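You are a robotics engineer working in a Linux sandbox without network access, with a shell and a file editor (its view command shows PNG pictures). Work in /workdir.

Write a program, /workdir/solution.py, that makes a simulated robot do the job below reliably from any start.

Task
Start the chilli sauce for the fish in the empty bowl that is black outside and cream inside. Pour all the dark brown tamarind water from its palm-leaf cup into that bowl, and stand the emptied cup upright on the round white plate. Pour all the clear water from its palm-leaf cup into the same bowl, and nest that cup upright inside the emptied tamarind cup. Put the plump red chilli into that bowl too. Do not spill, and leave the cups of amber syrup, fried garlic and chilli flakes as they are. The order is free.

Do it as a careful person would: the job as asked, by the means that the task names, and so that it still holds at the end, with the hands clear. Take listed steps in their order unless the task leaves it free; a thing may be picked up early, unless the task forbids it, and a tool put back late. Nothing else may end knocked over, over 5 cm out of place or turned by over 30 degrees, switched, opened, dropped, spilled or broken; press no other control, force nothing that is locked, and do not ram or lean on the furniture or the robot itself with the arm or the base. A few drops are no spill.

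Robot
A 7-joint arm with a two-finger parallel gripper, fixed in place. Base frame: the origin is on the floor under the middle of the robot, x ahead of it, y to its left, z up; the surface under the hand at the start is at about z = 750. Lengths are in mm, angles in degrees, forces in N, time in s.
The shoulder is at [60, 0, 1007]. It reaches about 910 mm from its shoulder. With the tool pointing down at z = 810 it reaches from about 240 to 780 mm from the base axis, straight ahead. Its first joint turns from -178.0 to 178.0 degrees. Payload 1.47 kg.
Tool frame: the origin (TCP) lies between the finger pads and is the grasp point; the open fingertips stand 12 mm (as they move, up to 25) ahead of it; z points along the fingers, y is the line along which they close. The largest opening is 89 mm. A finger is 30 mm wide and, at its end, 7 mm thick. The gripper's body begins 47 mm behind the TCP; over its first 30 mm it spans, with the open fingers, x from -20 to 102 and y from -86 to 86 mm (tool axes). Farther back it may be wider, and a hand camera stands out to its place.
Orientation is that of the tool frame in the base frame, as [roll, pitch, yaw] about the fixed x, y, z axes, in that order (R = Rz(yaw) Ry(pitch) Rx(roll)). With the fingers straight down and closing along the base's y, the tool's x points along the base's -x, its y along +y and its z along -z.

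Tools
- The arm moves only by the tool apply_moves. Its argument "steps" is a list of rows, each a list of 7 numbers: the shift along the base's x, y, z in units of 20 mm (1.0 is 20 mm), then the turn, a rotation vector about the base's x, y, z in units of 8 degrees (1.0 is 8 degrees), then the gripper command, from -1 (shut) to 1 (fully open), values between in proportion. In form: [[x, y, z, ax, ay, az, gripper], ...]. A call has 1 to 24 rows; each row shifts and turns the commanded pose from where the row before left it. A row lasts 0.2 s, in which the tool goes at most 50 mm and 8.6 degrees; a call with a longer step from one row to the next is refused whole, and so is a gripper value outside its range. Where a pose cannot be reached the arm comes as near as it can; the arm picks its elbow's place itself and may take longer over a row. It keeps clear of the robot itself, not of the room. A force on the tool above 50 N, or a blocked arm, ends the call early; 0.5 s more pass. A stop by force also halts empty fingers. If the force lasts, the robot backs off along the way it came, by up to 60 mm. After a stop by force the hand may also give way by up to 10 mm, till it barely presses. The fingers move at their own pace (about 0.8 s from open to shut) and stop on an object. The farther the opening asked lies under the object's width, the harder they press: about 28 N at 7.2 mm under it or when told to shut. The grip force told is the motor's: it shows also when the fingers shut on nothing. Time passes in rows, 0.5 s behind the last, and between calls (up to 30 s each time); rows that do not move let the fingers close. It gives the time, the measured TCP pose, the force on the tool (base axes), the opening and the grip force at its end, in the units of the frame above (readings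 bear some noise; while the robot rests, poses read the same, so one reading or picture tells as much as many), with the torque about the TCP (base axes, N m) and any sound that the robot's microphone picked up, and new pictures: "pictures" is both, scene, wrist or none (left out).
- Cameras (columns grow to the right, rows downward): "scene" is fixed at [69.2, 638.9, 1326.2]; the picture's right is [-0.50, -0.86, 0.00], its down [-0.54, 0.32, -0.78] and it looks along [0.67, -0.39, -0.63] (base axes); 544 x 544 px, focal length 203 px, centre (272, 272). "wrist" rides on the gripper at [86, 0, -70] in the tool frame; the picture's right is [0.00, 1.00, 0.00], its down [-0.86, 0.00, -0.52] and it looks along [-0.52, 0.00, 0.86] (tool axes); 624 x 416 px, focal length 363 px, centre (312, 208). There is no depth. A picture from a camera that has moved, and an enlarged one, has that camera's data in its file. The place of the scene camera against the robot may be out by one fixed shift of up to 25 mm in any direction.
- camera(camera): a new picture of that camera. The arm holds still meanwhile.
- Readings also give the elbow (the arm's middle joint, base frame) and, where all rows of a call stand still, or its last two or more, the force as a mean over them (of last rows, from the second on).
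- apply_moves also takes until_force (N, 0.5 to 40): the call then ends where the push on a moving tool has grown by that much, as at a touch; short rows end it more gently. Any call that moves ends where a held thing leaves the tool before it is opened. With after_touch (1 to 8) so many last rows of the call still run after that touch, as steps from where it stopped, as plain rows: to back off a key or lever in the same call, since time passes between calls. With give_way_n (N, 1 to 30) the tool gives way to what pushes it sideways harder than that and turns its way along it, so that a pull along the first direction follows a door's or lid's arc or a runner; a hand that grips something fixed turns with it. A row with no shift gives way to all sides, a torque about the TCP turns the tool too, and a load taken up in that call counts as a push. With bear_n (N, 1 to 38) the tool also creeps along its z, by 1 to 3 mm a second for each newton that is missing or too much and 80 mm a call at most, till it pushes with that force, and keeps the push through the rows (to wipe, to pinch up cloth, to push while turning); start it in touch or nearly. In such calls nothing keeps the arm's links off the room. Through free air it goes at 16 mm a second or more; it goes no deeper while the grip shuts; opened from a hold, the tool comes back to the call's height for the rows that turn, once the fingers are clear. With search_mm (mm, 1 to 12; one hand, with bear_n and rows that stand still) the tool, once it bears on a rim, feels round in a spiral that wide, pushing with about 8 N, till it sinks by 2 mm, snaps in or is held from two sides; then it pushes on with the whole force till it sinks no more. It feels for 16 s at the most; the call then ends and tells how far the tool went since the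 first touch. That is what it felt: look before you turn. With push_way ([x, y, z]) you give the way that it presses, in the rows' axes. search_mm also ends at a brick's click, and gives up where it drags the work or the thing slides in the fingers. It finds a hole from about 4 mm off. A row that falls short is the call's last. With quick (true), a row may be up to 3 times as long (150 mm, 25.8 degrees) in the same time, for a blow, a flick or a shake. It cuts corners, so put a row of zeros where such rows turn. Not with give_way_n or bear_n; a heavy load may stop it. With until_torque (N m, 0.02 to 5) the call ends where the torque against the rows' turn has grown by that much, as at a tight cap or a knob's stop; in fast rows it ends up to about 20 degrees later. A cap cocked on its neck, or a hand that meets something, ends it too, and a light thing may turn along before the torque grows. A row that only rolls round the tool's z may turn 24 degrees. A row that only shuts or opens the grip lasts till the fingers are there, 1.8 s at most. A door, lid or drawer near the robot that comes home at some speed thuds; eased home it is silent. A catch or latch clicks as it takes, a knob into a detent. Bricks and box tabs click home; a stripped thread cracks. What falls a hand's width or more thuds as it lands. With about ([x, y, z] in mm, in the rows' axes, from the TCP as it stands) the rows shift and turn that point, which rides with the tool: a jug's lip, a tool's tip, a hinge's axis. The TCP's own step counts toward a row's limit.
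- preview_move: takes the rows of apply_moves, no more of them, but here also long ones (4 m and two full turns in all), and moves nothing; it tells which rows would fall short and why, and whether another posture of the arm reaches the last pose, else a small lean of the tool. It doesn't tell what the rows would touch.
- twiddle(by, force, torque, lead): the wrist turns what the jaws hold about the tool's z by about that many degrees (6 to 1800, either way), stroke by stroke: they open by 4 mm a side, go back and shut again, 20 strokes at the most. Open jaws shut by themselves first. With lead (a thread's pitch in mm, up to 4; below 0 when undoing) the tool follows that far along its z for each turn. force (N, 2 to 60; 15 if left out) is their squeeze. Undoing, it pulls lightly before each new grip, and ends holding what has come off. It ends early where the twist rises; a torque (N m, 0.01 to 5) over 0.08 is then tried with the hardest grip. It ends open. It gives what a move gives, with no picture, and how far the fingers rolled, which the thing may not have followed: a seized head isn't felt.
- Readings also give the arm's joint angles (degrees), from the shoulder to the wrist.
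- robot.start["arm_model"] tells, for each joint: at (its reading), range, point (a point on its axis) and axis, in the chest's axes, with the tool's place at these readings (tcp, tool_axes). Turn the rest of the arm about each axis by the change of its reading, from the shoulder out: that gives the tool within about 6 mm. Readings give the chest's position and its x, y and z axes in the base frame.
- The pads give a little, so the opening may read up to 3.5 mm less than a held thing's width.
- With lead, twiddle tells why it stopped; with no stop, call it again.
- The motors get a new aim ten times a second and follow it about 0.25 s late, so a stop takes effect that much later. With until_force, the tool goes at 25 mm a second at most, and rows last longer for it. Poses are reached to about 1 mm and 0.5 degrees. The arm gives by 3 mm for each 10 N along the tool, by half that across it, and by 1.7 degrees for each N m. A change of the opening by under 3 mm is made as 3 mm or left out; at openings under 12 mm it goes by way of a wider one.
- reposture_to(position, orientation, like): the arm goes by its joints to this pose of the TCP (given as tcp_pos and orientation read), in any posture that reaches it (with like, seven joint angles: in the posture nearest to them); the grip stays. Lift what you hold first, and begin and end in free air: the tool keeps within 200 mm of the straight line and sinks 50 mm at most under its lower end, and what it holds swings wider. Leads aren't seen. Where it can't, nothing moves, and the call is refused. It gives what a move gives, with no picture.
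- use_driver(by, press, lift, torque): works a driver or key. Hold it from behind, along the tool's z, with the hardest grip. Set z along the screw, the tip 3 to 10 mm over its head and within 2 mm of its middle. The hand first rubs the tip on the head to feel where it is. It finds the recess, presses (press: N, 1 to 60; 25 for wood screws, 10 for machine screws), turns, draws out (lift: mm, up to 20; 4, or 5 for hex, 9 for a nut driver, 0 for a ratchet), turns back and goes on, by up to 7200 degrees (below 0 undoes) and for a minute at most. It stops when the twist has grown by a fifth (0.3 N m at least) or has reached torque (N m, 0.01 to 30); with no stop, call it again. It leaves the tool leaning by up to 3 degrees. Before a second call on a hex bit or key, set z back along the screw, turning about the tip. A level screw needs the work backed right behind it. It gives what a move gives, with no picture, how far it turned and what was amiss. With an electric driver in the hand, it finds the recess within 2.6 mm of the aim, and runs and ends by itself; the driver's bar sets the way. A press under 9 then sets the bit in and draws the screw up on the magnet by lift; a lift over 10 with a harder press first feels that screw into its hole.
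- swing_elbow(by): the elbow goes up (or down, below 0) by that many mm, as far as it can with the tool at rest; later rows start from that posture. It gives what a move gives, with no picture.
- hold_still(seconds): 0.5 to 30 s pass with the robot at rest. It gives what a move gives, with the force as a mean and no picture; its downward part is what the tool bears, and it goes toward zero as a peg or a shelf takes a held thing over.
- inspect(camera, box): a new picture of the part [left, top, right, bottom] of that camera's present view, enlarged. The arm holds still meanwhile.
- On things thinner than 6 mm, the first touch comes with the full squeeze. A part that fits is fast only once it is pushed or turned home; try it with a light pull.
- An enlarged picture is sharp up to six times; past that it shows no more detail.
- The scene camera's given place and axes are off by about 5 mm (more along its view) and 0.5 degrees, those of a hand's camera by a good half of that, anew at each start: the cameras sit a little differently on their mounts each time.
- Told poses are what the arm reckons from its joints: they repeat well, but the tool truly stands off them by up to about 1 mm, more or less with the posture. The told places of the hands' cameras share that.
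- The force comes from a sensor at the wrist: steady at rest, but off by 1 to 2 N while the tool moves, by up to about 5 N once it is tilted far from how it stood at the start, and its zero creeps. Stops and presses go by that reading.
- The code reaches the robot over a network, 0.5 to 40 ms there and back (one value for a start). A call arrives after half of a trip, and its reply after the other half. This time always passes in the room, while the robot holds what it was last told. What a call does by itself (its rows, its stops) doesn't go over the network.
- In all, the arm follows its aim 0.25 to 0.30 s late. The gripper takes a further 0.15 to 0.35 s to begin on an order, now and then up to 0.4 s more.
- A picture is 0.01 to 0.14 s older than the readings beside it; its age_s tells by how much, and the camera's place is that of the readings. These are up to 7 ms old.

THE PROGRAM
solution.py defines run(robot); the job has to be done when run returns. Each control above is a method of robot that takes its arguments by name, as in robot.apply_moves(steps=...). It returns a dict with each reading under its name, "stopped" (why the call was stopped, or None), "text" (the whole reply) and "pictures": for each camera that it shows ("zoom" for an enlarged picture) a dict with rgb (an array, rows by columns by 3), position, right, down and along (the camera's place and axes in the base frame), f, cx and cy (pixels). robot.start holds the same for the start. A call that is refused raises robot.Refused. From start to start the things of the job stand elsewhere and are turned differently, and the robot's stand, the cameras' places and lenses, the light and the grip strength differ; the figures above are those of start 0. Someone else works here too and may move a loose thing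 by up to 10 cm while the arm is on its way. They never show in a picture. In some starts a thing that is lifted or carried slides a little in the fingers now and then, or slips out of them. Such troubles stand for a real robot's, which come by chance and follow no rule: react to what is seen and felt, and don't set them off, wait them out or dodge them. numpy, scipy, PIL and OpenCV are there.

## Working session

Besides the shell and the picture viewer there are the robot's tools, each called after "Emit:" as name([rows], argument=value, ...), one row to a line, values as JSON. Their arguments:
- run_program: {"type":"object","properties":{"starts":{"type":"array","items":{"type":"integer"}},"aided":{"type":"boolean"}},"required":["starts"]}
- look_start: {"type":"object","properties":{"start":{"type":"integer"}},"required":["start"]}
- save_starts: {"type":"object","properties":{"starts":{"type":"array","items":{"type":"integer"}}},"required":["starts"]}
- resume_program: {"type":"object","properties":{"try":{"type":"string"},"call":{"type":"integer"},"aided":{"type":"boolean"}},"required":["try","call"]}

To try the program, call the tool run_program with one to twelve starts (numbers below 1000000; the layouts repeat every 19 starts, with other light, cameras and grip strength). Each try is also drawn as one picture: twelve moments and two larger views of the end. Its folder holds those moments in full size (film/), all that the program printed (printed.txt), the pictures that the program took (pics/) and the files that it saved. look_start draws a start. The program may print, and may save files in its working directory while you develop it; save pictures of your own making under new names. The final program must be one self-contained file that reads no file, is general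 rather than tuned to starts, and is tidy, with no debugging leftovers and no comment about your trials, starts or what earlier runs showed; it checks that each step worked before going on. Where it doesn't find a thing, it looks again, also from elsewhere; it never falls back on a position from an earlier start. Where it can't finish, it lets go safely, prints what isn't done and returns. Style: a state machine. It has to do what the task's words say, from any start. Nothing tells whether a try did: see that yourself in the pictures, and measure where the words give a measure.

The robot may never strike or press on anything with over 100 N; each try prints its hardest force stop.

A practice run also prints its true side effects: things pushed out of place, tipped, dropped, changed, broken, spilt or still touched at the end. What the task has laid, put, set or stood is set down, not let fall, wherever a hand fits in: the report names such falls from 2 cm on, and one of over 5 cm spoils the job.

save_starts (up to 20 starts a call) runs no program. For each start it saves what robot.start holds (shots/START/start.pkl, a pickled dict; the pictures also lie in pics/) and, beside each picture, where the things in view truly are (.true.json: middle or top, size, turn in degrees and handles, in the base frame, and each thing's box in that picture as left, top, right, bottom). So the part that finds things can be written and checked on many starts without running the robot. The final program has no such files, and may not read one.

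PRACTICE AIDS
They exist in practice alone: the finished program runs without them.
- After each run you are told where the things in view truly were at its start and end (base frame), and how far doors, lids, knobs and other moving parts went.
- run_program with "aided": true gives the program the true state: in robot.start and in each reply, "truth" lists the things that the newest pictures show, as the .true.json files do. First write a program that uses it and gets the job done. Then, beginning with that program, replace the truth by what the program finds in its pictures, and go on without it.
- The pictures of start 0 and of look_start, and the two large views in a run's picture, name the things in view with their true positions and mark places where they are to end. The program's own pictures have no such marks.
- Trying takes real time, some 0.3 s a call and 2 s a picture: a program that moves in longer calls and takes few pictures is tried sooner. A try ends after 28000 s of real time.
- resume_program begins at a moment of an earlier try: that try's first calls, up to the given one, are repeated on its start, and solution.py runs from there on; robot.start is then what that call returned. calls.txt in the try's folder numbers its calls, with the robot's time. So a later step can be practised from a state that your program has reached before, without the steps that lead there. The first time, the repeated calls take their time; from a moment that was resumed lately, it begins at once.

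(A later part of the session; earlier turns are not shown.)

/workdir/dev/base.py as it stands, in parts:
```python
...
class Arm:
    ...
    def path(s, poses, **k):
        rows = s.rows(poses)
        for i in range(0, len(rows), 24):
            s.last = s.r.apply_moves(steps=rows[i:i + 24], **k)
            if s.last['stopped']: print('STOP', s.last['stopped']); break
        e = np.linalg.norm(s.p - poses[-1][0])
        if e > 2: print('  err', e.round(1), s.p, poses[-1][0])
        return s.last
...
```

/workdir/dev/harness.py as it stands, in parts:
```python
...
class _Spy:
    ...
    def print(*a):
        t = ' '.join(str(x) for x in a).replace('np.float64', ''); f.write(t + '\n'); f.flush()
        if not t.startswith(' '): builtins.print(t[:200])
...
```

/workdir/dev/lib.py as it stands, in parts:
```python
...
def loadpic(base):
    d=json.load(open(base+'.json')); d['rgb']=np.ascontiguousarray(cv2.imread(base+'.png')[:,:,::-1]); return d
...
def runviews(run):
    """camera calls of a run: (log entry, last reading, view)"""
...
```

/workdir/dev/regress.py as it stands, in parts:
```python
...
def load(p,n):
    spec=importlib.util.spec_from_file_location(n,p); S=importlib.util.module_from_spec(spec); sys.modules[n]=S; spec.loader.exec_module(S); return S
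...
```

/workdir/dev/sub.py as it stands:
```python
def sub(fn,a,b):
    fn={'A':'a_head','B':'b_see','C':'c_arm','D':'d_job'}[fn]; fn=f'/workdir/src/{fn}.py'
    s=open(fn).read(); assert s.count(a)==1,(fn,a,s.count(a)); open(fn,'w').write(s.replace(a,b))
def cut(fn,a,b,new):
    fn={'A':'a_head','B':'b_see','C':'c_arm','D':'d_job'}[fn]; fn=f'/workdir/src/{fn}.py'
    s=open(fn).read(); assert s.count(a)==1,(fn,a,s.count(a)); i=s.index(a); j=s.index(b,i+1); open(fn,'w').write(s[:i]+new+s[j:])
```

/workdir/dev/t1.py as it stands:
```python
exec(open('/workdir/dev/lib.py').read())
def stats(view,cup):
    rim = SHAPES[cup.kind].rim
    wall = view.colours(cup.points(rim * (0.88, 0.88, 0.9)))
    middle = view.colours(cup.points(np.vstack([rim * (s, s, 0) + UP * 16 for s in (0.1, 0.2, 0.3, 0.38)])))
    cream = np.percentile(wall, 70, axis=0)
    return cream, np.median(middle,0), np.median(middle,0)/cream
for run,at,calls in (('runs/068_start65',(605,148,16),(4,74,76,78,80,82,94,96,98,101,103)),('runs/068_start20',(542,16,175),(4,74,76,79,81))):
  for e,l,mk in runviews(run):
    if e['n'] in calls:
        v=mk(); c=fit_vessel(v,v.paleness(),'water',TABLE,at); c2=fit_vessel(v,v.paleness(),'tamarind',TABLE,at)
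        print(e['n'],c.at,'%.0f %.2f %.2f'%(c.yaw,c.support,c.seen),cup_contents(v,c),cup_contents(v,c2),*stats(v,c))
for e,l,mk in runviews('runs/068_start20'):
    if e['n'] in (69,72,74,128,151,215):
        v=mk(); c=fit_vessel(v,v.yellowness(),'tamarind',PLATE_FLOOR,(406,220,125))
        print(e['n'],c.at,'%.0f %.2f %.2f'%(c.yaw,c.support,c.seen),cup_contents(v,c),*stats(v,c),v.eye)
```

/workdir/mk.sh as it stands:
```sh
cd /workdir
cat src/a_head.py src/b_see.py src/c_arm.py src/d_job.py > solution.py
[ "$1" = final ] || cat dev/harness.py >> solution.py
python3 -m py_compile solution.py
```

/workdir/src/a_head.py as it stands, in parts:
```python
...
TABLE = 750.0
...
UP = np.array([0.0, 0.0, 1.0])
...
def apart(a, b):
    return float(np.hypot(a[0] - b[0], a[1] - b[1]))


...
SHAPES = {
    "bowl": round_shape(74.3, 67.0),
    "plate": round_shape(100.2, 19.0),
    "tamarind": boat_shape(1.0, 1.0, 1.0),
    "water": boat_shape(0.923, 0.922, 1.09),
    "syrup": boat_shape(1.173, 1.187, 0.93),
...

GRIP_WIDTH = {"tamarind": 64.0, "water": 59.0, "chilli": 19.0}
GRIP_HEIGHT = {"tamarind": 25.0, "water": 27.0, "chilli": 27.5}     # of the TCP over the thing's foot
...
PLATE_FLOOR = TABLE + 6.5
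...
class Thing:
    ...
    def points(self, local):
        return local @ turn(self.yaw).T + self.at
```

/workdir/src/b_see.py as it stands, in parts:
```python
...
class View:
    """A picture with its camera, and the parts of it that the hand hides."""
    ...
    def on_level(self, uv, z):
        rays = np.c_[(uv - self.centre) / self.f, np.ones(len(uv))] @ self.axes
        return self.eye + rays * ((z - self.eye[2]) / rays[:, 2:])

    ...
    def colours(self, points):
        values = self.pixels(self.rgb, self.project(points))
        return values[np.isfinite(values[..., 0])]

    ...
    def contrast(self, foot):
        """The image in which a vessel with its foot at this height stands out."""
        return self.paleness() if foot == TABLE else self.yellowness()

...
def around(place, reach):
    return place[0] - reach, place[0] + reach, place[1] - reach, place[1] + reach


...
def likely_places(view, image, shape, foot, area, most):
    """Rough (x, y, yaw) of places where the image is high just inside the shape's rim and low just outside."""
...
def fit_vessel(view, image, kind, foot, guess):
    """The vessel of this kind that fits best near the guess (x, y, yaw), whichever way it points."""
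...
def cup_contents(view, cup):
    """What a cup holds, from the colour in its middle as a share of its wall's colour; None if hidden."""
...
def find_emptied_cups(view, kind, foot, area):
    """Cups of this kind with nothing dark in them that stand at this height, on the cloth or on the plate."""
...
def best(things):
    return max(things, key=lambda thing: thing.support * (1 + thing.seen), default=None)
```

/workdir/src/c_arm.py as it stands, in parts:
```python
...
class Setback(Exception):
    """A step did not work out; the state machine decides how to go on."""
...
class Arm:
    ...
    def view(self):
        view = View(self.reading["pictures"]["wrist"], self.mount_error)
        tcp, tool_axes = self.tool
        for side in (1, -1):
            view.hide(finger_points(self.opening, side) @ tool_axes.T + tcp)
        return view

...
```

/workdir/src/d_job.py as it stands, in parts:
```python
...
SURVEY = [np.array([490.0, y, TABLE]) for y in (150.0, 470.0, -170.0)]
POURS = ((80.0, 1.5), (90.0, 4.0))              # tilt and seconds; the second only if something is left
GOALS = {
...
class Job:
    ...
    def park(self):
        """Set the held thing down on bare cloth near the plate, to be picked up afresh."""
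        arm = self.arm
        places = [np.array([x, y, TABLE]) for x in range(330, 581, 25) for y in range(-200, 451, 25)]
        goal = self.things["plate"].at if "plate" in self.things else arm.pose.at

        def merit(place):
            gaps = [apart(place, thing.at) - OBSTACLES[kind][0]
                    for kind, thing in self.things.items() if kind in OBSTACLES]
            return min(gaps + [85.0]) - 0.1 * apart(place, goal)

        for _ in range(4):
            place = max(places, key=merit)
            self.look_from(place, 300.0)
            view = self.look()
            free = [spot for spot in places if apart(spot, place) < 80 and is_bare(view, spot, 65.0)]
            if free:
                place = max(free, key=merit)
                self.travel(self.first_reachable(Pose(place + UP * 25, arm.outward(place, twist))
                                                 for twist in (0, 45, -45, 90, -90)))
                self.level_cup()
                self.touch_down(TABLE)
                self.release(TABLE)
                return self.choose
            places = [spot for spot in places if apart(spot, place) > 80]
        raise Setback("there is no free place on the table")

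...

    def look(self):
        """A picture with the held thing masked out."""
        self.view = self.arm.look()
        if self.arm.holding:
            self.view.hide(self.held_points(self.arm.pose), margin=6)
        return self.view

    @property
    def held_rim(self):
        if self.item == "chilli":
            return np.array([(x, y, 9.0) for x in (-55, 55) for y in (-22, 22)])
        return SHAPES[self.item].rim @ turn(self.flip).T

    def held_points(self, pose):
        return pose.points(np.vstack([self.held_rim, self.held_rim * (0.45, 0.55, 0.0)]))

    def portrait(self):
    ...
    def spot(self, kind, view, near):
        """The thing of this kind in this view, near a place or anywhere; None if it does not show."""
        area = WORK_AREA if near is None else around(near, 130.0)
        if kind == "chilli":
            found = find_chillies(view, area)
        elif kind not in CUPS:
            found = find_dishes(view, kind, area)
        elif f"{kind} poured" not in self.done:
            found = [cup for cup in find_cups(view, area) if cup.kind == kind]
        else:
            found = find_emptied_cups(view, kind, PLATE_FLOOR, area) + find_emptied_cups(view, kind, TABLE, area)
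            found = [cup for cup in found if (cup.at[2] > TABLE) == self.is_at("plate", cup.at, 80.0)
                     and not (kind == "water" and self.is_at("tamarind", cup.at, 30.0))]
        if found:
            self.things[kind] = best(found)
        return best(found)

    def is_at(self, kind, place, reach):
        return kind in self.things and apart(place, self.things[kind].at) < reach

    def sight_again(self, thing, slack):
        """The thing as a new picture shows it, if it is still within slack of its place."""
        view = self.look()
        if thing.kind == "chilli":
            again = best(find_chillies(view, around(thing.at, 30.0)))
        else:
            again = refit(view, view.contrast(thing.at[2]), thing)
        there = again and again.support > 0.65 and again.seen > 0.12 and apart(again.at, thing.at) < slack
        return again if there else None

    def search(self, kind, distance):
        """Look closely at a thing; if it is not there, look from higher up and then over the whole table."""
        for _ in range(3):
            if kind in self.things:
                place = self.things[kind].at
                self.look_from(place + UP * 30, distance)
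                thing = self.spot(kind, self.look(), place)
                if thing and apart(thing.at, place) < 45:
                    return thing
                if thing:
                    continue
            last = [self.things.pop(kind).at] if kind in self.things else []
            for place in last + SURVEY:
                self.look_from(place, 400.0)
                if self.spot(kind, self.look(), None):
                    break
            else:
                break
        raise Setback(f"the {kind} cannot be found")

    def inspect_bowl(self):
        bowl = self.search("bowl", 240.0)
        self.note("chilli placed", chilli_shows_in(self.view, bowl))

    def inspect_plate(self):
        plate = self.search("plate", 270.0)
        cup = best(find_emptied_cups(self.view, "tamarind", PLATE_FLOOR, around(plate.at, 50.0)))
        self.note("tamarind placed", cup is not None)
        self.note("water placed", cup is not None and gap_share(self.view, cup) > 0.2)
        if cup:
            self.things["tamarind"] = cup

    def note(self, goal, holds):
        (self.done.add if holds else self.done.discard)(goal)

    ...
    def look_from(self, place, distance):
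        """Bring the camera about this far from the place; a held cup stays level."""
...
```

View /tmp/a.png

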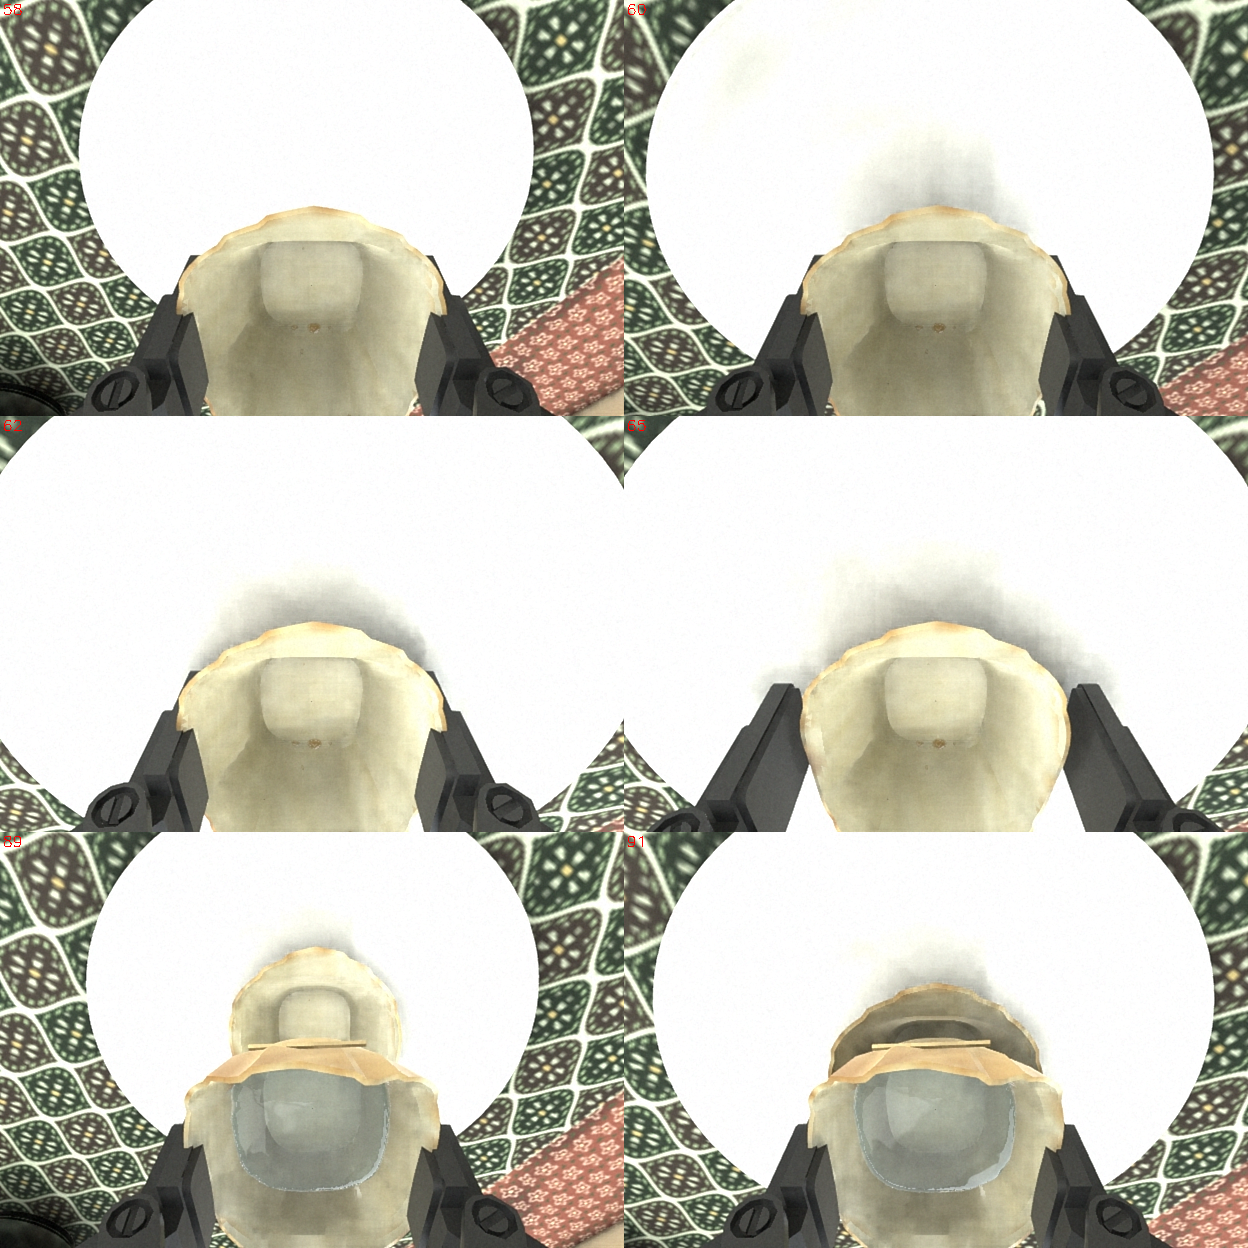

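```bash
cd /workdir && python3 - <<'E'
import glob,cv2,numpy as np,os,re
seen={}
for run in sorted(glob.glob('runs/0[3-6]*_start*')):
    s=int(run.split('start')[1])
    fs=sorted(glob.glob(run+'/pics/*_wrist.png'))
    if len(fs)<12 or s in seen: continue
    im=cv2.imread(fs[2]).astype(float)[:260]
    seen[s]=(np.median(im[...,1]),np.percentile(im[...,1],25),(im.min(-1)>248).mean(),np.median(im[...,2])/np.median(im[...,1]),np.median(im[...,0])/np.median(im[...,1]),run,os.path.exists(run+'/log.pkl'))
for s,v in sorted(seen.items(),key=lambda kv:kv[1][1]): print(s,'%.0f %.0f %.2f  %.2f %.2f'%v[:5],v[5],v[6])
E
ls shots | wc -l
```

```text
316 87 48 0.00  1.06 0.80 runs/057_start316 False
48211 87 55 0.00  1.11 0.74 runs/058_start48211 False
555001 86 58 0.00  1.20 0.81 runs/058_start555001 False
212 97 60 0.00  1.13 0.70 runs/036_start212 True
900210 96 61 0.02  1.18 0.81 runs/058_start900210 False
321 111 63 0.04  1.10 0.73 runs/057_start321 False
204 84 64 0.00  1.33 0.86 runs/052_start204 False
123456 103 64 0.00  1.12 0.74 runs/058_start123456 False
17 90 65 0.00  1.32 0.81 runs/052_start17 False
402113 103 65 0.07  1.15 0.85 runs/058_start402113 False
313 99 67 0.00  1.13 0.81 runs/057_start313 False
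305 102 68 0.00  1.02 0.78 runs/038_start305 False
90377 107 68 0.00  1.07 0.75 runs/058_start90377 False
217 104 69 0.00  1.08 0.77 runs/036_start217 True
1 87 70 0.00  1.53 0.87 runs/052_start1 False
314 103 70 0.01  1.11 0.80 runs/057_start314 False
200 104 71 0.00  1.12 0.83 runs/036_start200 True
215 99 71 0.00  1.04 0.81 runs/036_start215 True
302 108 71 0.00  1.02 0.81 runs/038_start302 False
309 100 71 0.00  1.07 0.79 runs/038_start309 False
213 107 72 0.02  1.07 0.77 runs/036_start213 True
39 99 72 0.00  1.08 0.78 runs/068_start39 True
318 120 73 0.05  1.14 0.72 runs/057_start318 False
811957 102 73 0.00  1.11 0.84 runs/058_start811957 False
216 115 75 0.00  1.01 0.79 runs/036_start216 True
304 109 75 0.00  1.05 0.76 runs/038_start304 False
16 113 75 0.05  1.10 0.82 runs/062_start16 True
300 111 76 0.00  1.05 0.81 runs/038_start300 False
308 110 76 0.00  1.06 0.76 runs/038_start308 False
271828 106 77 0.00  1.06 0.81 runs/058_start271828 False
618033 110 77 0.00  1.04 0.79 runs/058_start618033 False
65 121 77 0.04  1.09 0.75 runs/068_start65 True
303 115 78 0.01  1.05 0.81 runs/038_start303 False
310 112 78 0.01  1.09 0.79 runs/038_start310 False
312 113 78 0.01  1.04 0.79 runs/057_start312 False
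221 116 79 0.01  1.05 0.83 runs/036_start221 True
222 119 79 0.01  1.05 0.76 runs/036_start222 True
306 112 79 0.00  1.05 0.83 runs/038_start306 False
987654 121 79 0.00  1.03 0.80 runs/058_start987654 False
214 109 80 0.00  1.06 0.83 runs/036_start214 True
219 109 80 0.02  1.05 0.83 runs/036_start219 True
320 114 81 0.00  1.08 0.85 runs/057_start320 False
46 119 81 0.02  1.08 0.76 runs/062_start46 True
58 114 81 0.01  1.08 0.76 runs/068_start58 True
218 114 82 0.03  1.12 0.80 runs/036_start218 True
301 120 82 0.08  1.11 0.89 runs/038_start301 False
315 108 83 0.00  1.12 0.83 runs/057_start315 False
323 118 83 0.01  1.02 0.81 runs/057_start323 False
8 119 83 0.02  1.06 0.79 runs/062_start8 True
311 128 84 0.00  1.13 0.72 runs/038_start311 False
11 116 84 0.06  1.08 0.85 runs/062_start11 True
319 119 85 0.00  1.07 0.82 runs/057_start319 False
322 118 85 0.00  1.03 0.86 runs/057_start322 False
220 119 86 0.07  1.08 0.84 runs/036_start220 True
27 117 88 0.02  1.03 0.84 runs/062_start27 True
7 141 89 0.11  1.04 0.82 runs/062_start7 True
317 126 91 0.01  1.10 0.77 runs/057_start317 False
314159 134 92 0.03  1.09 0.75 runs/058_start314159 False
307 132 97 0.02  1.05 0.80 runs/038_start307 False
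707106 132 98 0.03  1.07 0.81 runs/058_start707106 False
26 166 120 0.11  1.06 0.79 runs/062_start26 True
20 185 126 0.19  1.05 0.77 runs/068_start20 True
15 198 167 0.00  0.99 0.95 runs/030_start15 False
19
```

Emit:
save_starts(starts=[1000,1001,1002,1003,1004,1005,1006,1007,1008,1009,1010,1011,1012,1013,1014,1015,1016,1017,1018,1019])

```text
shots/1000: start.pkl, pics/000_scene.true.json, pics/000_wrist.true.json
shots/1001: start.pkl, pics/000_scene.true.json, pics/000_wrist.true.json
shots/1002: start.pkl, pics/000_scene.true.json, pics/000_wrist.true.json
shots/1003: start.pkl, pics/000_scene.true.json, pics/000_wrist.true.json
shots/1004: start.pkl, pics/000_scene.true.json, pics/000_wrist.true.json
shots/1005: start.pkl, pics/000_scene.true.json, pics/000_wrist.true.json
shots/1006: start.pkl, pics/000_scene.true.json, pics/000_wrist.true.json
shots/1007: start.pkl, pics/000_scene.true.json, pics/000_wrist.true.json
shots/1008: start.pkl, pics/000_scene.true.json, pics/000_wrist.true.json
shots/1009: start.pkl, pics/000_scene.true.json, pics/000_wrist.true.json
shots/1010: start.pkl, pics/000_scene.true.json, pics/000_wrist.true.json
shots/1011: start.pkl, pics/000_scene.true.json, pics/000_wrist.true.json
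shots/1012: start.pkl, pics/000_scene.true.json, pics/000_wrist.true.json
shots/1013: start.pkl, pics/000_scene.true.json, pics/000_wrist.true.json
shots/1014: start.pkl, pics/000_scene.true.json, pics/000_wrist.true.json
shots/1015: start.pkl, pics/000_scene.true.json, pics/000_wrist.true.json
shots/1016: start.pkl, pics/000_scene.true.json, pics/000_wrist.true.json
shots/1017: start.pkl, pics/000_scene.true.json, pics/000_wrist.true.json
shots/1018: start.pkl, pics/000_scene.true.json, pics/000_wrist.true.json
shots/1019: start.pkl, pics/000_scene.true.json, pics/000_wrist.true.json
```

Emit:
save_starts(starts=[1020,1021,1022,1023,1024,1025,1026,1027,1028,1029,1030,1031,1032,1033,1034,1035,1036,1037,1038,1039])

```text
shots/1020: start.pkl, pics/000_scene.true.json, pics/000_wrist.true.json
shots/1021: start.pkl, pics/000_scene.true.json, pics/000_wrist.true.json
shots/1022: start.pkl, pics/000_scene.true.json, pics/000_wrist.true.json
shots/1023: start.pkl, pics/000_scene.true.json, pics/000_wrist.true.json
shots/1024: start.pkl, pics/000_scene.true.json, pics/000_wrist.true.json
shots/1025: start.pkl, pics/000_scene.true.json, pics/000_wrist.true.json
shots/1026: start.pkl, pics/000_scene.true.json, pics/000_wrist.true.json
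shots/1027: start.pkl, pics/000_scene.true.json, pics/000_wrist.true.json
shots/1028: start.pkl, pics/000_scene.true.json, pics/000_wrist.true.json
shots/1029: start.pkl, pics/000_scene.true.json, pics/000_wrist.true.json
shots/1030: start.pkl, pics/000_scene.true.json, pics/000_wrist.true.json
shots/1031: start.pkl, pics/000_scene.true.json, pics/000_wrist.true.json
shots/1032: start.pkl, pics/000_scene.true.json, pics/000_wrist.true.json
shots/1033: start.pkl, pics/000_scene.true.json, pics/000_wrist.true.json
shots/1034: start.pkl, pics/000_scene.true.json, pics/000_wrist.true.json
shots/1035: start.pkl, pics/000_scene.true.json, pics/000_wrist.true.json
shots/1036: start.pkl, pics/000_scene.true.json, pics/000_wrist.true.json
shots/1037: start.pkl, pics/000_scene.true.json, pics/000_wrist.true.json
shots/1038: start.pkl, pics/000_scene.true.json, pics/000_wrist.true.json
shots/1039: start.pkl, pics/000_scene.true.json, pics/000_wrist.true.json
```

Emit:
save_starts(starts=[1040,1041,1042,1043,1044,1045,1046,1047,1048,1049,1050,1051,1052,1053,1054,1055,1056,1057,1058,1059])

```text
shots/1040: start.pkl, pics/000_scene.true.json, pics/000_wrist.true.json
shots/1041: start.pkl, pics/000_scene.true.json, pics/000_wrist.true.json
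shots/1042: start.pkl, pics/000_scene.true.json, pics/000_wrist.true.json
shots/1043: start.pkl, pics/000_scene.true.json, pics/000_wrist.true.json
shots/1044: start.pkl, pics/000_scene.true.json, pics/000_wrist.true.json
shots/1045: start.pkl, pics/000_scene.true.json, pics/000_wrist.true.json
shots/1046: start.pkl, pics/000_scene.true.json, pics/000_wrist.true.json
shots/1047: start.pkl, pics/000_scene.true.json, pics/000_wrist.true.json
shots/1048: start.pkl, pics/000_scene.true.json, pics/000_wrist.true.json
shots/1049: start.pkl, pics/000_scene.true.json, pics/000_wrist.true.json
shots/1050: start.pkl, pics/000_scene.true.json, pics/000_wrist.true.json
shots/1051: start.pkl, pics/000_scene.true.json, pics/000_wrist.true.json
shots/1052: start.pkl, pics/000_scene.true.json, pics/000_wrist.true.json
shots/1053: start.pkl, pics/000_scene.true.json, pics/000_wrist.true.json
shots/1054: start.pkl, pics/000_scene.true.json, pics/000_wrist.true.json
shots/1055: start.pkl, pics/000_scene.true.json, pics/000_wrist.true.json
shots/1056: start.pkl, pics/000_scene.true.json, pics/000_wrist.true.json
shots/1057: start.pkl, pics/000_scene.true.json, pics/000_wrist.true.json
shots/1058: start.pkl, pics/000_scene.true.json, pics/000_wrist.true.json
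shots/1059: start.pkl, pics/000_scene.true.json, pics/000_wrist.true.json
```

Emit:
save_starts(starts=[1060,1061,1062,1063,1064,1065,1066,1067,1068,1069,1070,1071,1072,1073,1074,1075,1076,1077,1078,1079])

```text
shots/1060: start.pkl, pics/000_scene.true.json, pics/000_wrist.true.json
shots/1061: start.pkl, pics/000_scene.true.json, pics/000_wrist.true.json
shots/1062: start.pkl, pics/000_scene.true.json, pics/000_wrist.true.json
shots/1063: start.pkl, pics/000_scene.true.json, pics/000_wrist.true.json
shots/1064: start.pkl, pics/000_scene.true.json, pics/000_wrist.true.json
shots/1065: start.pkl, pics/000_scene.true.json, pics/000_wrist.true.json
shots/1066: start.pkl, pics/000_scene.true.json, pics/000_wrist.true.json
shots/1067: start.pkl, pics/000_scene.true.json, pics/000_wrist.true.json
shots/1068: start.pkl, pics/000_scene.true.json, pics/000_wrist.true.json
shots/1069: start.pkl, pics/000_scene.true.json, pics/000_wrist.true.json
shots/1070: start.pkl, pics/000_scene.true.json, pics/000_wrist.true.json
shots/1071: start.pkl, pics/000_scene.true.json, pics/000_wrist.true.json
shots/1072: start.pkl, pics/000_scene.true.json, pics/000_wrist.true.json
shots/1073: start.pkl, pics/000_scene.true.json, pics/000_wrist.true.json
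shots/1074: start.pkl, pics/000_scene.true.json, pics/000_wrist.true.json
shots/1075: start.pkl, pics/000_scene.true.json, pics/000_wrist.true.json
shots/1076: start.pkl, pics/000_scene.true.json, pics/000_wrist.true.json
shots/1077: start.pkl, pics/000_scene.true.json, pics/000_wrist.true.json
shots/1078: start.pkl, pics/000_scene.true.json, pics/000_wrist.true.json
shots/1079: start.pkl, pics/000_scene.true.json, pics/000_wrist.true.json
```

Emit:
save_starts(starts=[1080,1081,1082,1083,1084,1085,1086,1087,1088,1089,1090,1091,1092,1093,1094,1095,1096,1097,1098,1099])

```text
shots/1080: start.pkl, pics/000_scene.true.json, pics/000_wrist.true.json
shots/1081: start.pkl, pics/000_scene.true.json, pics/000_wrist.true.json
shots/1082: start.pkl, pics/000_scene.true.json, pics/000_wrist.true.json
shots/1083: start.pkl, pics/000_scene.true.json, pics/000_wrist.true.json
shots/1084: start.pkl, pics/000_scene.true.json, pics/000_wrist.true.json
shots/1085: start.pkl, pics/000_scene.true.json, pics/000_wrist.true.json
shots/1086: start.pkl, pics/000_scene.true.json, pics/000_wrist.true.json
shots/1087: start.pkl, pics/000_scene.true.json, pics/000_wrist.true.json
shots/1088: start.pkl, pics/000_scene.true.json, pics/000_wrist.true.json
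shots/1089: start.pkl, pics/000_scene.true.json, pics/000_wrist.true.json
shots/1090: start.pkl, pics/000_scene.true.json, pics/000_wrist.true.json
shots/1091: start.pkl, pics/000_scene.true.json, pics/000_wrist.true.json
shots/1092: start.pkl, pics/000_scene.true.json, pics/000_wrist.true.json
shots/1093: start.pkl, pics/000_scene.true.json, pics/000_wrist.true.json
shots/1094: start.pkl, pics/000_scene.true.json, pics/000_wrist.true.json
shots/1095: start.pkl, pics/000_scene.true.json, pics/000_wrist.true.json
shots/1096: start.pkl, pics/000_scene.true.json, pics/000_wrist.true.json
shots/1097: start.pkl, pics/000_scene.true.json, pics/000_wrist.true.json
shots/1098: start.pkl, pics/000_scene.true.json, pics/000_wrist.true.json
shots/1099: start.pkl, pics/000_scene.true.json, pics/000_wrist.true.json
```

```bash
cd /workdir && cat > dev/bright.py <<'E'
exec(open('/workdir/dev/lib.py').read())
import os
# brightness of the cloth, cell by cell, against the median over all starts
P={}
for d in glob.glob('shots/*')+['runs/068_start20','runs/062_start26','runs/068_start65','runs/057_start316','runs/068_start1']:
    f=sorted(glob.glob(d+'/pics/*_wrist.png'))[0]
    v=View(loadpic(f[:-4]),np.zeros(6)); v.hidden[265:]=1
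    plan,_=v.plan(v.rgb,TABLE,(380,640,-150,450),4.0)
    ok=np.isfinite(plan[...,0]); px=plan[ok]
    g=px[px[:,1]>px[:,0]*0.85]
    if len(g)<300: continue
    P[d]=(np.percentile(g[:,1],10),np.percentile(g[:,1],30),np.percentile(v.rgb[...,1],97),(v.rgb.min(-1)>248).mean(),len(g))
for d,v in sorted(P.items(),key=lambda kv:kv[1][1]): print(d.split('/')[1],'%.0f %.0f %.0f %.2f %d'%v,end=' | ')
E
python3 dev/bright.py
```

```text
1001 38 55 183 0.00 7375 | 13 44 63 205 0.00 7610 | 1093 48 64 216 0.00 9285 | 1043 50 65 216 0.00 6426 | 1013 48 65 213 0.00 7863 | 1074 49 66 208 0.00 9118 | 1014 49 67 245 0.01 4640 | 1015 50 68 236 0.00 7399 | 1053 51 68 221 0.00 7391 | 5 50 69 233 0.00 6263 | 1005 54 72 220 0.00 8022 | 1090 51 72 229 0.00 2530 | 1032 55 72 200 0.00 7265 | 12 50 72 233 0.00 4596 | 1 51 72 230 0.00 6174 | 068_start1 51 72 230 0.00 6174 | 1004 54 72 247 0.01 7835 | 1072 55 73 232 0.00 8081 | 1079 55 73 211 0.00 8315 | 1061 48 73 246 0.00 3894 | 1051 56 74 254 0.01 7711 | 1028 60 74 213 0.00 4556 | 1011 57 74 233 0.00 7042 | 1080 51 74 246 0.00 4360 | 1063 55 74 248 0.03 7840 | 1065 54 76 233 0.00 7243 | 1008 56 76 224 0.00 7605 | 1082 58 76 228 0.00 5913 | 1069 56 77 220 0.00 8028 | 1029 54 77 209 0.00 5717 | 1071 54 78 254 0.03 4230 | 1046 59 78 225 0.00 8086 | 1041 58 78 226 0.00 7904 | 14 58 78 210 0.00 7022 | 1055 53 78 251 0.01 3347 | 1056 61 78 230 0.00 9398 | 1033 58 78 227 0.00 6655 | 1097 60 78 215 0.00 7231 | 1017 61 79 242 0.00 4115 | 1047 61 80 239 0.00 7443 | 1075 62 80 250 0.01 9363 | 15 58 80 235 0.00 7856 | 18 62 81 244 0.00 7503 | 1084 60 82 225 0.00 6927 | 2 62 82 233 0.01 7588 | 9 62 82 197 0.00 6488 | 1044 61 82 215 0.00 6944 | 1048 60 82 211 0.00 7319 | 1068 60 82 245 0.00 2208 | 1058 59 83 230 0.00 4586 | 1006 62 83 247 0.00 7776 | 1026 67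 83 252 0.00 7975 | 1081 62 85 252 0.02 7691 | 1060 63 85 223 0.00 7760 | 1025 65 85 223 0.00 6815 | 1035 63 85 238 0.00 9302 | 1067 62 85 224 0.00 7618 | 1073 63 86 255 0.09 9535 | 4 68 86 204 0.00 6190 | 1064 66 86 221 0.00 6817 | 0 68 87 231 0.00 7237 | 17 65 87 231 0.00 8058 | 1095 65 87 220 0.00 9612 | 1045 67 87 243 0.02 7576 | 1031 66 87 230 0.00 7958 | 1054 67 87 237 0.00 9478 | 1038 66 88 241 0.00 9622 | 1057 67 88 237 0.00 9551 | 1039 66 88 238 0.00 7057 | 057_start316 65 89 234 0.00 6955 | 1034 68 89 248 0.02 6542 | 1083 70 89 234 0.00 7304 | 1099 71 89 204 0.00 9372 | 8 70 90 254 0.06 7945 | 1012 66 90 251 0.03 5292 | 1010 62 90 250 0.01 3983 | 1000 69 91 216 0.00 7095 | 1085 73 91 224 0.00 7774 | 1021 69 91 255 0.05 7940 | 1049 72 91 255 0.08 7885 | 1020 65 91 246 0.01 6194 | 1087 70 91 248 0.01 7798 | 1092 68 92 225 0.00 5606 | 1027 68 92 251 0.02 4765 | 1098 71 92 225 0.00 7874 | 1040 71 93 226 0.00 7624 | 1089 72 93 255 0.06 7614 | 1052 70 93 255 0.04 7731 | 1022 71 94 228 0.00 7368 | 1076 68 94 255 0.04 8749 | 6 76 96 255 0.07 7230 | 1018 78 96 222 0.00 9340 | 1088 71 96 254 0.03 7672 | 1037 78 97 231 0.00 8686 | 1091 77 97 255 0.07 6578 | 7 69 97 255 0.05 7589 | 1036 74 97 253 0.02 6483 | 1016 74 98 253 0.03 7853 | 1023 72 99 240 0.01 6453 | 1007 80 99 240 0.01 7314 | 1059 77 99 244 0.01 6968 | 3 77 100 235 0.00 7777 | 1096 74 100 238 0.00 6147 | 1070 76 100 254 0.04 7657 | 1062 79 101 236 0.01 8016 | 1003 74 101 247 0.01 7303 | 1094 84 101 244 0.00 6544 | 10 77 102 242 0.00 8022 | 1030 80 103 238 0.00 6299 | 1019 78 103 250 0.00 6450 | 16 75 103 254 0.02 7189 | 1077 78 103 251 0.02 3345 | 1002 70 103 237 0.00 3329 | 1042 78 104 254 0.04 7423 | 1024 77 104 253 0.01 6883 | 1078 83 104 254 0.04 7920 | 1066 80 105 254 0.02 7700 | 068_start65 86 109 255 0.06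 5819 | 1050 82 111 253 0.03 5760 | 1009 94 116 254 0.02 7709 | 062_start26 92 119 255 0.04 6622 | 1086 93 120 255 0.04 7504 | 11 98 126 255 0.05 2168 | 068_start20 113 148 255 0.12 3681 | 
```

```bash
cd /workdir && ls -d runs/*/log.pkl | cut -d/ -f2 | tr '\n' ' '; cat > dev/t2.py <<'E'
exec(open('/workdir/dev/lib.py').read())
from multiprocessing import Pool
def stats(view,cup):
    rim = SHAPES[cup.kind].rim
    wall = view.colours(cup.points(rim * (0.88, 0.88, 0.9)))
    middle = view.colours(cup.points(np.vstack([rim * (s, s, 0) + UP * 16 for s in (0.1, 0.2, 0.3, 0.38)])))
    if len(wall)<10 or len(middle)<150: return None
    return np.percentile(wall, 70, axis=0), np.median(middle,0)
def one(run):
    out=[]; npour=Counter(); prev=None
    L=pickle.load(open(run+'/log.pkl','rb'))
    poured={}
    for e in L:
        if e['state']=='pour': poured.setdefault(e['item'],e['n'])
    for e,l,mk in runviews(run):
        if e['held'] or e['n']<2: continue
        if e['state']=='pick' and e['item'] in ('tamarind','water') and e['n']<poured.get(e['item'],1e9): tag,kind,foot=('full '+e['item'],e['item'],TABLE)
        elif e['state']=='pick' and e['item']=='water': tag,kind,foot=('empty water','water',TABLE)
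        elif e['state']=='stand': tag,kind,foot=('plate','tamarind',PLATE_FLOOR)
        elif e['state'] in('nest',): tag,kind,foot=('nested','tamarind',PLATE_FLOOR)
        else: continue
        v=mk(); im=v.contrast(foot); c0=v.on_level(np.array([[312.,170]]),foot+30)[0]
        g=likely_places(v,im,SHAPES[kind],foot,around(c0,50),1)
        if not g: continue
        c=fit_vessel(v,im,kind,foot,g[0])
        if c.support<0.7 or c.seen<0.55: continue
        s=stats(v,c)
        if s: out.append((tag,run,e['n'],*s,cup_contents(v,c)))
    return out
if __name__=='__main__':
    runs=[r for r in sys.argv[1:] if glob.glob(r+'/log.pkl') and len(glob.glob(r+'/pics/*wrist.png'))>20]
    with Pool(4) as p: R=sum(p.map(one,runs),[])
    pickle.dump(R,open('/tmp/cont.pkl','wb')); print(len(runs),len(R))
E
time python3 dev/t2.py runs/035_* runs/036_* runs/059_* runs/062_* runs/068_*
```

```text
006_start0 006_start12 010_start0 010_start1 010_start12 010_start2 011_start10 011_start11 011_start2 011_start3 011_start4 011_start5 011_start6 011_start7 011_start8 011_start9 012_start11 012_start13 012_start14 012_start15 012_start16 012_start17 012_start18 012_start3 012_start5 012_start9 023_start11 023_start17 023_start3 023_start9 024_start1 024_start14 024_start6 025_start200 025_start201 025_start202 025_start203 025_start204 025_start205 025_start206 025_start207 025_start208 025_start209 025_start210 025_start211 036_start200 036_start212 036_start213 036_start214 036_start215 036_start216 036_start217 036_start218 036_start219 036_start220 036_start221 036_start222 037_start222 059_start48211 059_start811957 062_start1 062_start11 062_start16 062_start26 062_start27 062_start46 062_start7 062_start8 068_start1 068_start20 068_start27 068_start39 068_start58 068_start65 068_start7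 068_start8 30 384
real	0m20.328s
user	0m38.603s
sys	0m0.529s
```

```bash
cd /workdir && python3 dev/t2.py runs/025_* runs/036_* runs/059_* runs/062_* runs/068_* && python3 - <<'E'
import pickle,numpy as np
from collections import Counter
np.set_printoptions(suppress=True, precision=3, linewidth=170)
R=pickle.load(open('/tmp/cont.pkl','rb'))
q=lambda a:np.percentile(a,[0,2,10,50,90,98,100])
for tag in sorted({r[0] for r in R}):
    S=[r for r in R if r[0]==tag and 'start20'!=r[1][-7:]]
    print(tag,len(S),Counter(r[-1] for r in S))
    U=[r for r in S if r[3].max()<250]
    W=np.array([r[3] for r in U]); M=np.array([r[4] for r in U]); K=M/W
    print('  wall g/r',q(W[:,1]/W[:,0]),'b/r',q(W[:,2]/W[:,0]))
    print('  mid  g/r',q(M[:,1]/M[:,0]),'b/r',q(M[:,2]/M[:,0]))
    print('  rel  g/r',q(K[:,1]/K[:,0]),'b/r',q(K[:,2]/K[:,0]),'\n  g',q(K[:,1]))
    for lf in (0.86,0.83):
        L=np.array([1,0.985,lf]); C=[r for r in S if r[3].max()>=250]+[r for r in R if r[0]==tag and r[1][-7:]=='start20']
        if C:
            K=np.array([r[4]/np.maximum(r[3],np.where(r[3]>250,L*(r[3]/L).max(),0)) for r in C])
            print('  clipped',lf,len(C),'g/r',q(K[:,1]/K[:,0]),'b/r',q(K[:,2]/K[:,0]),'g',q(K[:,1]))
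E
```

```text
42 525
empty water 123 Counter({'nothing': 122, 'water': 1})
  wall g/r [0.944 0.952 0.964 0.985 1.019 1.044 1.049] b/r [0.777 0.792 0.816 0.847 0.912 0.937 0.96 ]
  mid  g/r [0.937 0.944 0.958 0.982 1.012 1.037 1.038] b/r [0.757 0.769 0.794 0.842 0.888 0.925 0.94 ]
  rel  g/r [0.984 0.987 0.989 0.994 1.001 1.006 1.006] b/r [0.947 0.95  0.956 0.984 1.003 1.013 1.02 ] 
  g [0.654 0.665 0.68  0.712 0.755 0.773 0.775]
  clipped 0.86 15 g/r [0.982 0.982 0.988 0.999 1.023 1.023 1.024] b/r [0.947 0.951 0.96  0.987 1.044 1.055 1.055] g [0.677 0.686 0.711 0.754 0.771 0.787 0.792]
  clipped 0.83 15 g/r [0.948 0.958 0.988 0.999 1.024 1.045 1.054] b/r [0.969 0.971 0.977 1.016 1.082 1.093 1.093] g [0.653 0.663 0.695 0.731 0.766 0.772 0.774]
full tamarind 127 Counter({'tamarind': 127})
  wall g/r [0.939 0.948 0.956 0.986 1.022 1.039 1.046] b/r [0.77  0.782 0.809 0.858 0.907 0.92  0.966]
  mid  g/r [0.62  0.634 0.658 0.797 0.859 0.885 0.897] b/r [0.451 0.471 0.521 0.737 0.825 0.869 0.885]
  rel  g/r [0.644 0.648 0.666 0.815 0.857 0.866 0.889] b/r [0.525 0.556 0.597 0.872 0.951 0.969 1.002] 
  g [0.194 0.197 0.204 0.292 0.329 0.341 0.345]
  clipped 0.86 14 g/r [0.648 0.653 0.67  0.795 0.849 0.86  0.864] b/r [0.503 0.524 0.59  0.856 0.956 0.961 0.962] g [0.214 0.221 0.243 0.296 0.322 0.323 0.323]
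  clipped 0.83 14 g/r [0.648 0.653 0.67  0.786 0.849 0.86  0.864] b/r [0.521 0.543 0.611 0.865 0.99  0.996 0.996] g [0.207 0.213 0.234 0.289 0.311 0.312 0.312]
full water 134 Counter({'water': 128, 'nothing': 6})
  wall g/r [0.94  0.946 0.958 0.989 1.02  1.044 1.047] b/r [0.772 0.785 0.812 0.856 0.921 0.944 0.947]
  mid  g/r [0.984 0.991 1.004 1.036 1.074 1.092 1.093] b/r [0.859 0.867 0.883 0.951 1.019 1.045 1.07 ]
  rel  g/r [1.032 1.039 1.041 1.048 1.055 1.059 1.06 ] b/r [1.046 1.077 1.083 1.106 1.132 1.149 1.161] 
  g [0.636 0.649 0.671 0.717 0.764 0.787 0.807]
  clipped 0.86 28 g/r [1.015 1.017 1.022 1.045 1.053 1.071 1.077] b/r [1.054 1.055 1.06  1.081 1.105 1.148 1.168] g [0.657 0.668 0.694 0.735 0.871 0.873 0.874]
  clipped 0.83 28 g/r [0.989 0.997 1.018 1.046 1.067 1.09  1.105] b/r [1.077 1.085 1.097 1.119 1.134 1.189 1.21 ] g [0.634 0.644 0.67  0.715 0.841 0.843 0.843]
nested 82 Counter({'nothing': 61, 'water': 21})
  wall g/r [0.927 0.938 0.947 0.982 1.009 1.031 1.047] b/r [0.749 0.766 0.779 0.844 0.891 0.911 0.923]
  mid  g/r [0.937 0.941 0.955 0.984 1.02  1.036 1.04 ] b/r [0.76  0.772 0.792 0.847 0.898 0.93  0.939]
  rel  g/r [0.986 0.99  0.992 1.007 1.018 1.032 1.036] b/r [0.945 0.961 0.981 1.012 1.044 1.071 1.084] 
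  g [0.709 0.715 0.73  0.755 0.814 0.835 0.953]
  clipped 0.86 5 g/r [0.983 0.984 0.986 0.997 1.023 1.023 1.023] b/r [0.976 0.976 0.978 0.997 1.054 1.054 1.054] g [0.738 0.739 0.74  0.744 0.754 0.759 0.76 ]
  clipped 0.83 5 g/r [0.983 0.984 0.986 0.997 1.023 1.023 1.023] b/r [0.977 0.977 0.979 1.033 1.092 1.092 1.092] g [0.712 0.713 0.714 0.718 0.754 0.758 0.759]
plate 48 Counter({'nothing': 47, 'water': 1})
  wall g/r [0.948 0.954 0.964 0.989 1.012 1.032 1.036] b/r [0.769 0.795 0.817 0.869 0.898 0.912 0.913]
  mid  g/r [0.944 0.947 0.961 0.984 1.012 1.029 1.036] b/r [0.77  0.775 0.782 0.845 0.876 0.897 0.903]
  rel  g/r [0.981 0.984 0.987 0.993 1.001 1.008 1.024] b/r [0.916 0.921 0.96  0.973 0.987 0.999 1.026] 
  g [0.611 0.678 0.782 0.796 0.813 0.817 0.817]
  clipped 0.86 11 g/r [0.966 0.969 0.98  0.994 1.023 1.043 1.048] b/r [0.944 0.945 0.951 0.968 1.046 1.074 1.081] g [0.758 0.76  0.769 0.798 0.808 0.814 0.816]
  clipped 0.83 11 g/r [0.966 0.969 0.98  1.015 1.023 1.043 1.048] b/r [0.944 0.948 0.964 0.997 1.084 1.112 1.12 ] g [0.731 0.733 0.742 0.786 0.805 0.807 0.808]
```

```bash
cd /workdir && grep -h gap_share runs/068_*/log.txt runs/062_start26/log.txt | awk '{print $3,$5}' | sort -k2 | tr '\n' ';'; echo; grep -h "touch_down\|likeness" runs/068_start{1,27,7,8,39,58,65}/log.txt | awk '{printf "%s ", $1=="touch_down"?"|td "$3:$3}'; cat dev/sub.py; grep -n "sight_again.*tamarind" runs/062_start26/log.txt runs/068_start{7,65}/log.txt
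```

```text
0.49 0.94;0.51 0.94;0.00 0.96;0.51 0.96;0.54 0.96;0.56 0.96;0.04 0.97;0.06 0.97;0.06 0.97;0.07 0.97;0.50 0.97;0.50 0.97;0.50 0.97;0.50 0.97;0.54 0.97;0.56 0.97;0.57 0.97;0.00 0.98;0.00 0.98;0.01 0.98;0.04 0.98;0.50 0.98;0.51 0.98;0.51 0.98;0.57 0.98;
|td -0.3 3:0.94 |td 0.1 3:0.91 1:0.54 1:0.52 |td 0.0 1:0.52 3:0.93 |td -0.4 3:0.97 |td -0.1 3:0.89 1:0.67 1:0.67 |td 0.4 1:0.67 3:0.97 |td -0.5 3:0.94 |td 0.2 3:0.67 1:0.55 1:0.47 |td -0.1 1:0.56 3:0.91 |td 0.8 3:0.89 |td 5.4 3:0.01 1:0.65 1:0.63 |td 0.1 1:0.63 3:0.97 |td -0.4 3:0.96 |td -0.1 3:0.89 1:0.55 1:0.56 |td 0.2 1:0.34 3:0.93 |td -0.4 3:0.95 |td -0.1 3:0.93 1:0.61 1:0.61 |td -0.0 1:0.61 3:0.91 |td 0.4 3:0.84 |td 0.8 3:0.66 1:-0.06 |td -1.2 3:0.66 1:0.76 1:0.76 |td 0.0 1:0.76 3:0.97 def sub(fn,a,b):
    fn={'A':'a_head','B':'b_see','C':'c_arm','D':'d_job'}[fn]; fn=f'/workdir/src/{fn}.py'
    s=open(fn).read(); assert s.count(a)==1,(fn,a,s.count(a)); open(fn,'w').write(s.replace(a,b))
def cut(fn,a,b,new):
    fn={'A':'a_head','B':'b_see','C':'c_arm','D':'d_job'}[fn]; fn=f'/workdir/src/{fn}.py'
    s=open(fn).read(); assert s.count(a)==1,(fn,a,s.count(a)); i=s.index(a); j=s.index(b,i+1); open(fn,'w').write(s[:i]+new+s[j:])
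runs/062_start26/log.txt:16:  sight_again 41 tamarind 0.93 1.00 0.0
runs/062_start26/log.txt:52:  sight_again 126 tamarind 0.96 0.57 0.2
runs/062_start26/log.txt:53:  sight_again 128 tamarind 0.95 0.49 0.6
runs/068_start7/log.txt:16:  sight_again 41 tamarind 0.94 1.00 0.3
runs/068_start7/log.txt:46:  sight_again 117 tamarind 0.95 0.57 0.9
runs/068_start7/log.txt:47:  sight_again 119 tamarind 0.95 0.49 0.4
runs/068_start65/log.txt:16:  sight_again 41 tamarind 0.95 1.00 0.3
runs/068_start65/log.txt:64:  sight_again 146 tamarind 0.97 0.54 0.9
runs/068_start65/log.txt:65:  sight_again 148 tamarind 0.98 0.44 0.5
runs/068_start65/log.txt:76:  sight_again 175 tamarind 0.97 0.54 0.6
runs/068_start65/log.txt:77:  sight_again 177 tamarind 0.98 0.46 0.4
```

```bash
cd /workdir && python3 - <<'E'
exec(open('dev/sub.py').read())
sub('A','''GRIP_WIDTH = {''','''LEAF = np.array([1.0, 0.985, 0.86])             # the colour of palm leaf in white light
GRIP_WIDTH = {''')
sub('B','''    cream = np.percentile(wall, 70, axis=0)
''','''    cream = np.percentile(wall, 70, axis=0)
    cream = np.where(cream > 250, LEAF * (cream / LEAF).max(), cream)       # overexposed channels
''')
sub('D','''            found = [cup for cup in found if (cup.at[2] > TABLE) == self.is_at("plate", cup.at, 80.0)
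                     and not (kind == "water" and self.is_at("tamarind", cup.at, 30.0))]
''','''            found = [cup for cup in found if (cup.at[2] > TABLE) == self.is_at("plate", cup.at, 80.0)
                     and not self.is_other_cup(cup)]
''')
sub('D','''    def sight_again(self''','''    def is_other_cup(self, cup):
        """The two cups look much alike when empty, so their last places tell them apart."""
        if cup.kind == "water":
            return self.is_at("tamarind", cup.at, 30.0)
        return cup.at[2] == TABLE and self.is_at("water", cup.at, 30.0)

    def sight_again(self''')
cut('D','    def search(self','    def inspect_bowl','''    def search(self, kind, distance):
        """Look at a thing; if it does not show, look from close by, from higher up and over the whole table."""
        for _ in range(3):
            if kind in self.things:
                place = self.things[kind].at
                thing = (self.spot(kind, self.look_at(place + UP * 30, distance), place)
                         or self.spot(kind, self.look_at(place + UP * 30, SHADING), place))
                if thing and apart(thing.at, place) < 45:
                    return thing
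                if thing:
                    continue
            last = [self.things.pop(kind).at] if kind in self.things else []
            if not any(self.spot(kind, self.look_at(place, 400.0), None) for place in last + SURVEY):
                break
        raise Setback(f"the {kind} cannot be found")

''')
cut('D','    def inspect_plate(self','        self.note("tamarind placed"','''    def inspect_plate(self):
        plate = self.search("plate", 270.0)

        def cup_in(view):
            return best(find_emptied_cups(view, "tamarind", PLATE_FLOOR, around(plate.at, 50.0)))

        cup = cup_in(self.view)
        if cup is None or cup.support < 0.9:
            cup = cup_in(self.look_at(plate.at + UP * 30, SHADING))
''')
sub('D','''            self.look_from(place, 300.0)
            view = self.look()
''','''            view = self.look_at(place, 300.0)
''')
sub('D','''    @property
    def held_rim''','''    def look_at(self, place, distance):
        self.look_from(place, distance)
        return self.look()

    @property
    def held_rim''')
sub('D','''POURS = (''','''SHADING = 165.0                                 # from this near, the hand's shadow takes the glare off a thing
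POURS = (''')
E
sh mk.sh && python3 dev/t1.py | cut -c1-80; grep -n "td\|touch_down\|level\|> " runs/068_start8/log.txt | cut -c1-60 | sed -n 12,30p
```

```text
4 [604.65 149.18 750.  ] 15 0.95 1.00 water water [244.97 242.7  209.04] [166.84
74 [604.03 148.71 750.  ] 16 0.92 1.00 water water [254.82 254.84 240.01] [195.5
76 [604.38 148.81 750.  ] 16 0.92 1.00 water water [254.81 254.83 244.92] [199.6
78 [604.57 149.33 750.  ] 16 0.93 0.99 water water [254.64 254.5  232.66] [191.6
80 [604.2  148.88 750.  ] 16 0.92 1.00 water water [254.85 254.78 234.82] [192.2
82 [604.46 149.11 750.  ] 16 0.93 1.00 water water [252.49 250.56 219.13] [175.2
94 [603.82 148.93 750.  ] 16 0.91 1.00 water water [254.77 254.63 232.11] [189.0
96 [604.26 148.89 750.  ] 16 0.93 1.00 water water [254.65 254.46 230.08] [181.7
98 [603.97 149.22 750.  ] 16 0.92 1.00 water water [254.14 252.57 221.38] [178.5
101 [603.33 148.88 750.  ] 16 0.92 1.00 water water [250.37 247.08 213.79] [172.
103 [603.43 148.43 750.  ] 16 0.93 1.00 water water [240.81 236.65 204.05] [165.
4 [542.26  18.02 750.  ] 175 0.92 1.00 water water [254.6  254.49 253.44] [231.4
74 [541.43  19.66 750.  ] 175 0.91 1.00 water water [254.52 254.51 253.97] [247.
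76 [542.05  16.82 750.  ] 175 0.93 1.00 water water [254.68 254.7  254.56] [243.
79 [541.44  16.91 750.  ] 174 0.88 1.00 water water [254.57 254.61 254.54] [226.
81 [541.52  16.9  750.  ] 175 0.91 1.00 water water [254.41 254.58 254.09] [213.
69 [407.34 221.7  756.5 ] 122 0.41 1.00 water [254.59 254.62 254.2 ] [254.31 254
72 [406.7  221.17 756.5 ] 124 0.80 1.00 nothing [254.59 254.55 253.84] [253.82 2
74 [406.  220.  756.5] 125 0.00 1.00 water [254.68 254.63 254.52] [254.11 254.2 
128 [415.05 226.83 756.5 ] -83 0.57 0.61 water [254.38 254.2  252.15] [254.21 25
151 [406.91 221.4  756.5 ] 123 0.55 1.00 water [254.44 254.54 254.11] [254.19 25
215 [407.32 221.71 756.5 ] 125 0.47 1.00 water [254.57 254.48 254.23] [254.18 25
25:  level_cup 58 roll -11
27:  level_cup 62 roll -11
29:  level_cup 64 roll -11
30:  touch_down 67 0.8
34: > choose tamarind call 76 t 131.2 J [78.0, -21.1, -30.0,
35: > pick water call 76 t 131.2 J [78.0, -21.1, -30.0, 141.
39: > pour water call 89 t 147.9 J [51.6, 30.7, -43.2, 101.2
43: > park water call 98 t 170.9 J [25.9, -51.8, -47.0, 165.
44:  level_cup 104 roll 22
45:  touch_down 107 5.4
47: > choose water call 113 t 195.1 J [54.6, 14.3, -42.3, 12
48: > pick water call 113 t 195.1 J [54.6, 14.3, -42.3, 125.
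52: > nest water call 125 t 209.1 J [60.5, 3.9, -38.2, 127.2
57:  touch_down 136 0.1
62: > choose water call 145 t 235.1 J [61.7, -18.8, -14.5, 1
63: > check None call 145 t 235.1 J [61.7, -18.8, -14.5, 141
68: > retire None call 149 t 243.2 J [60.7, -18.4, -13.6, 14
```

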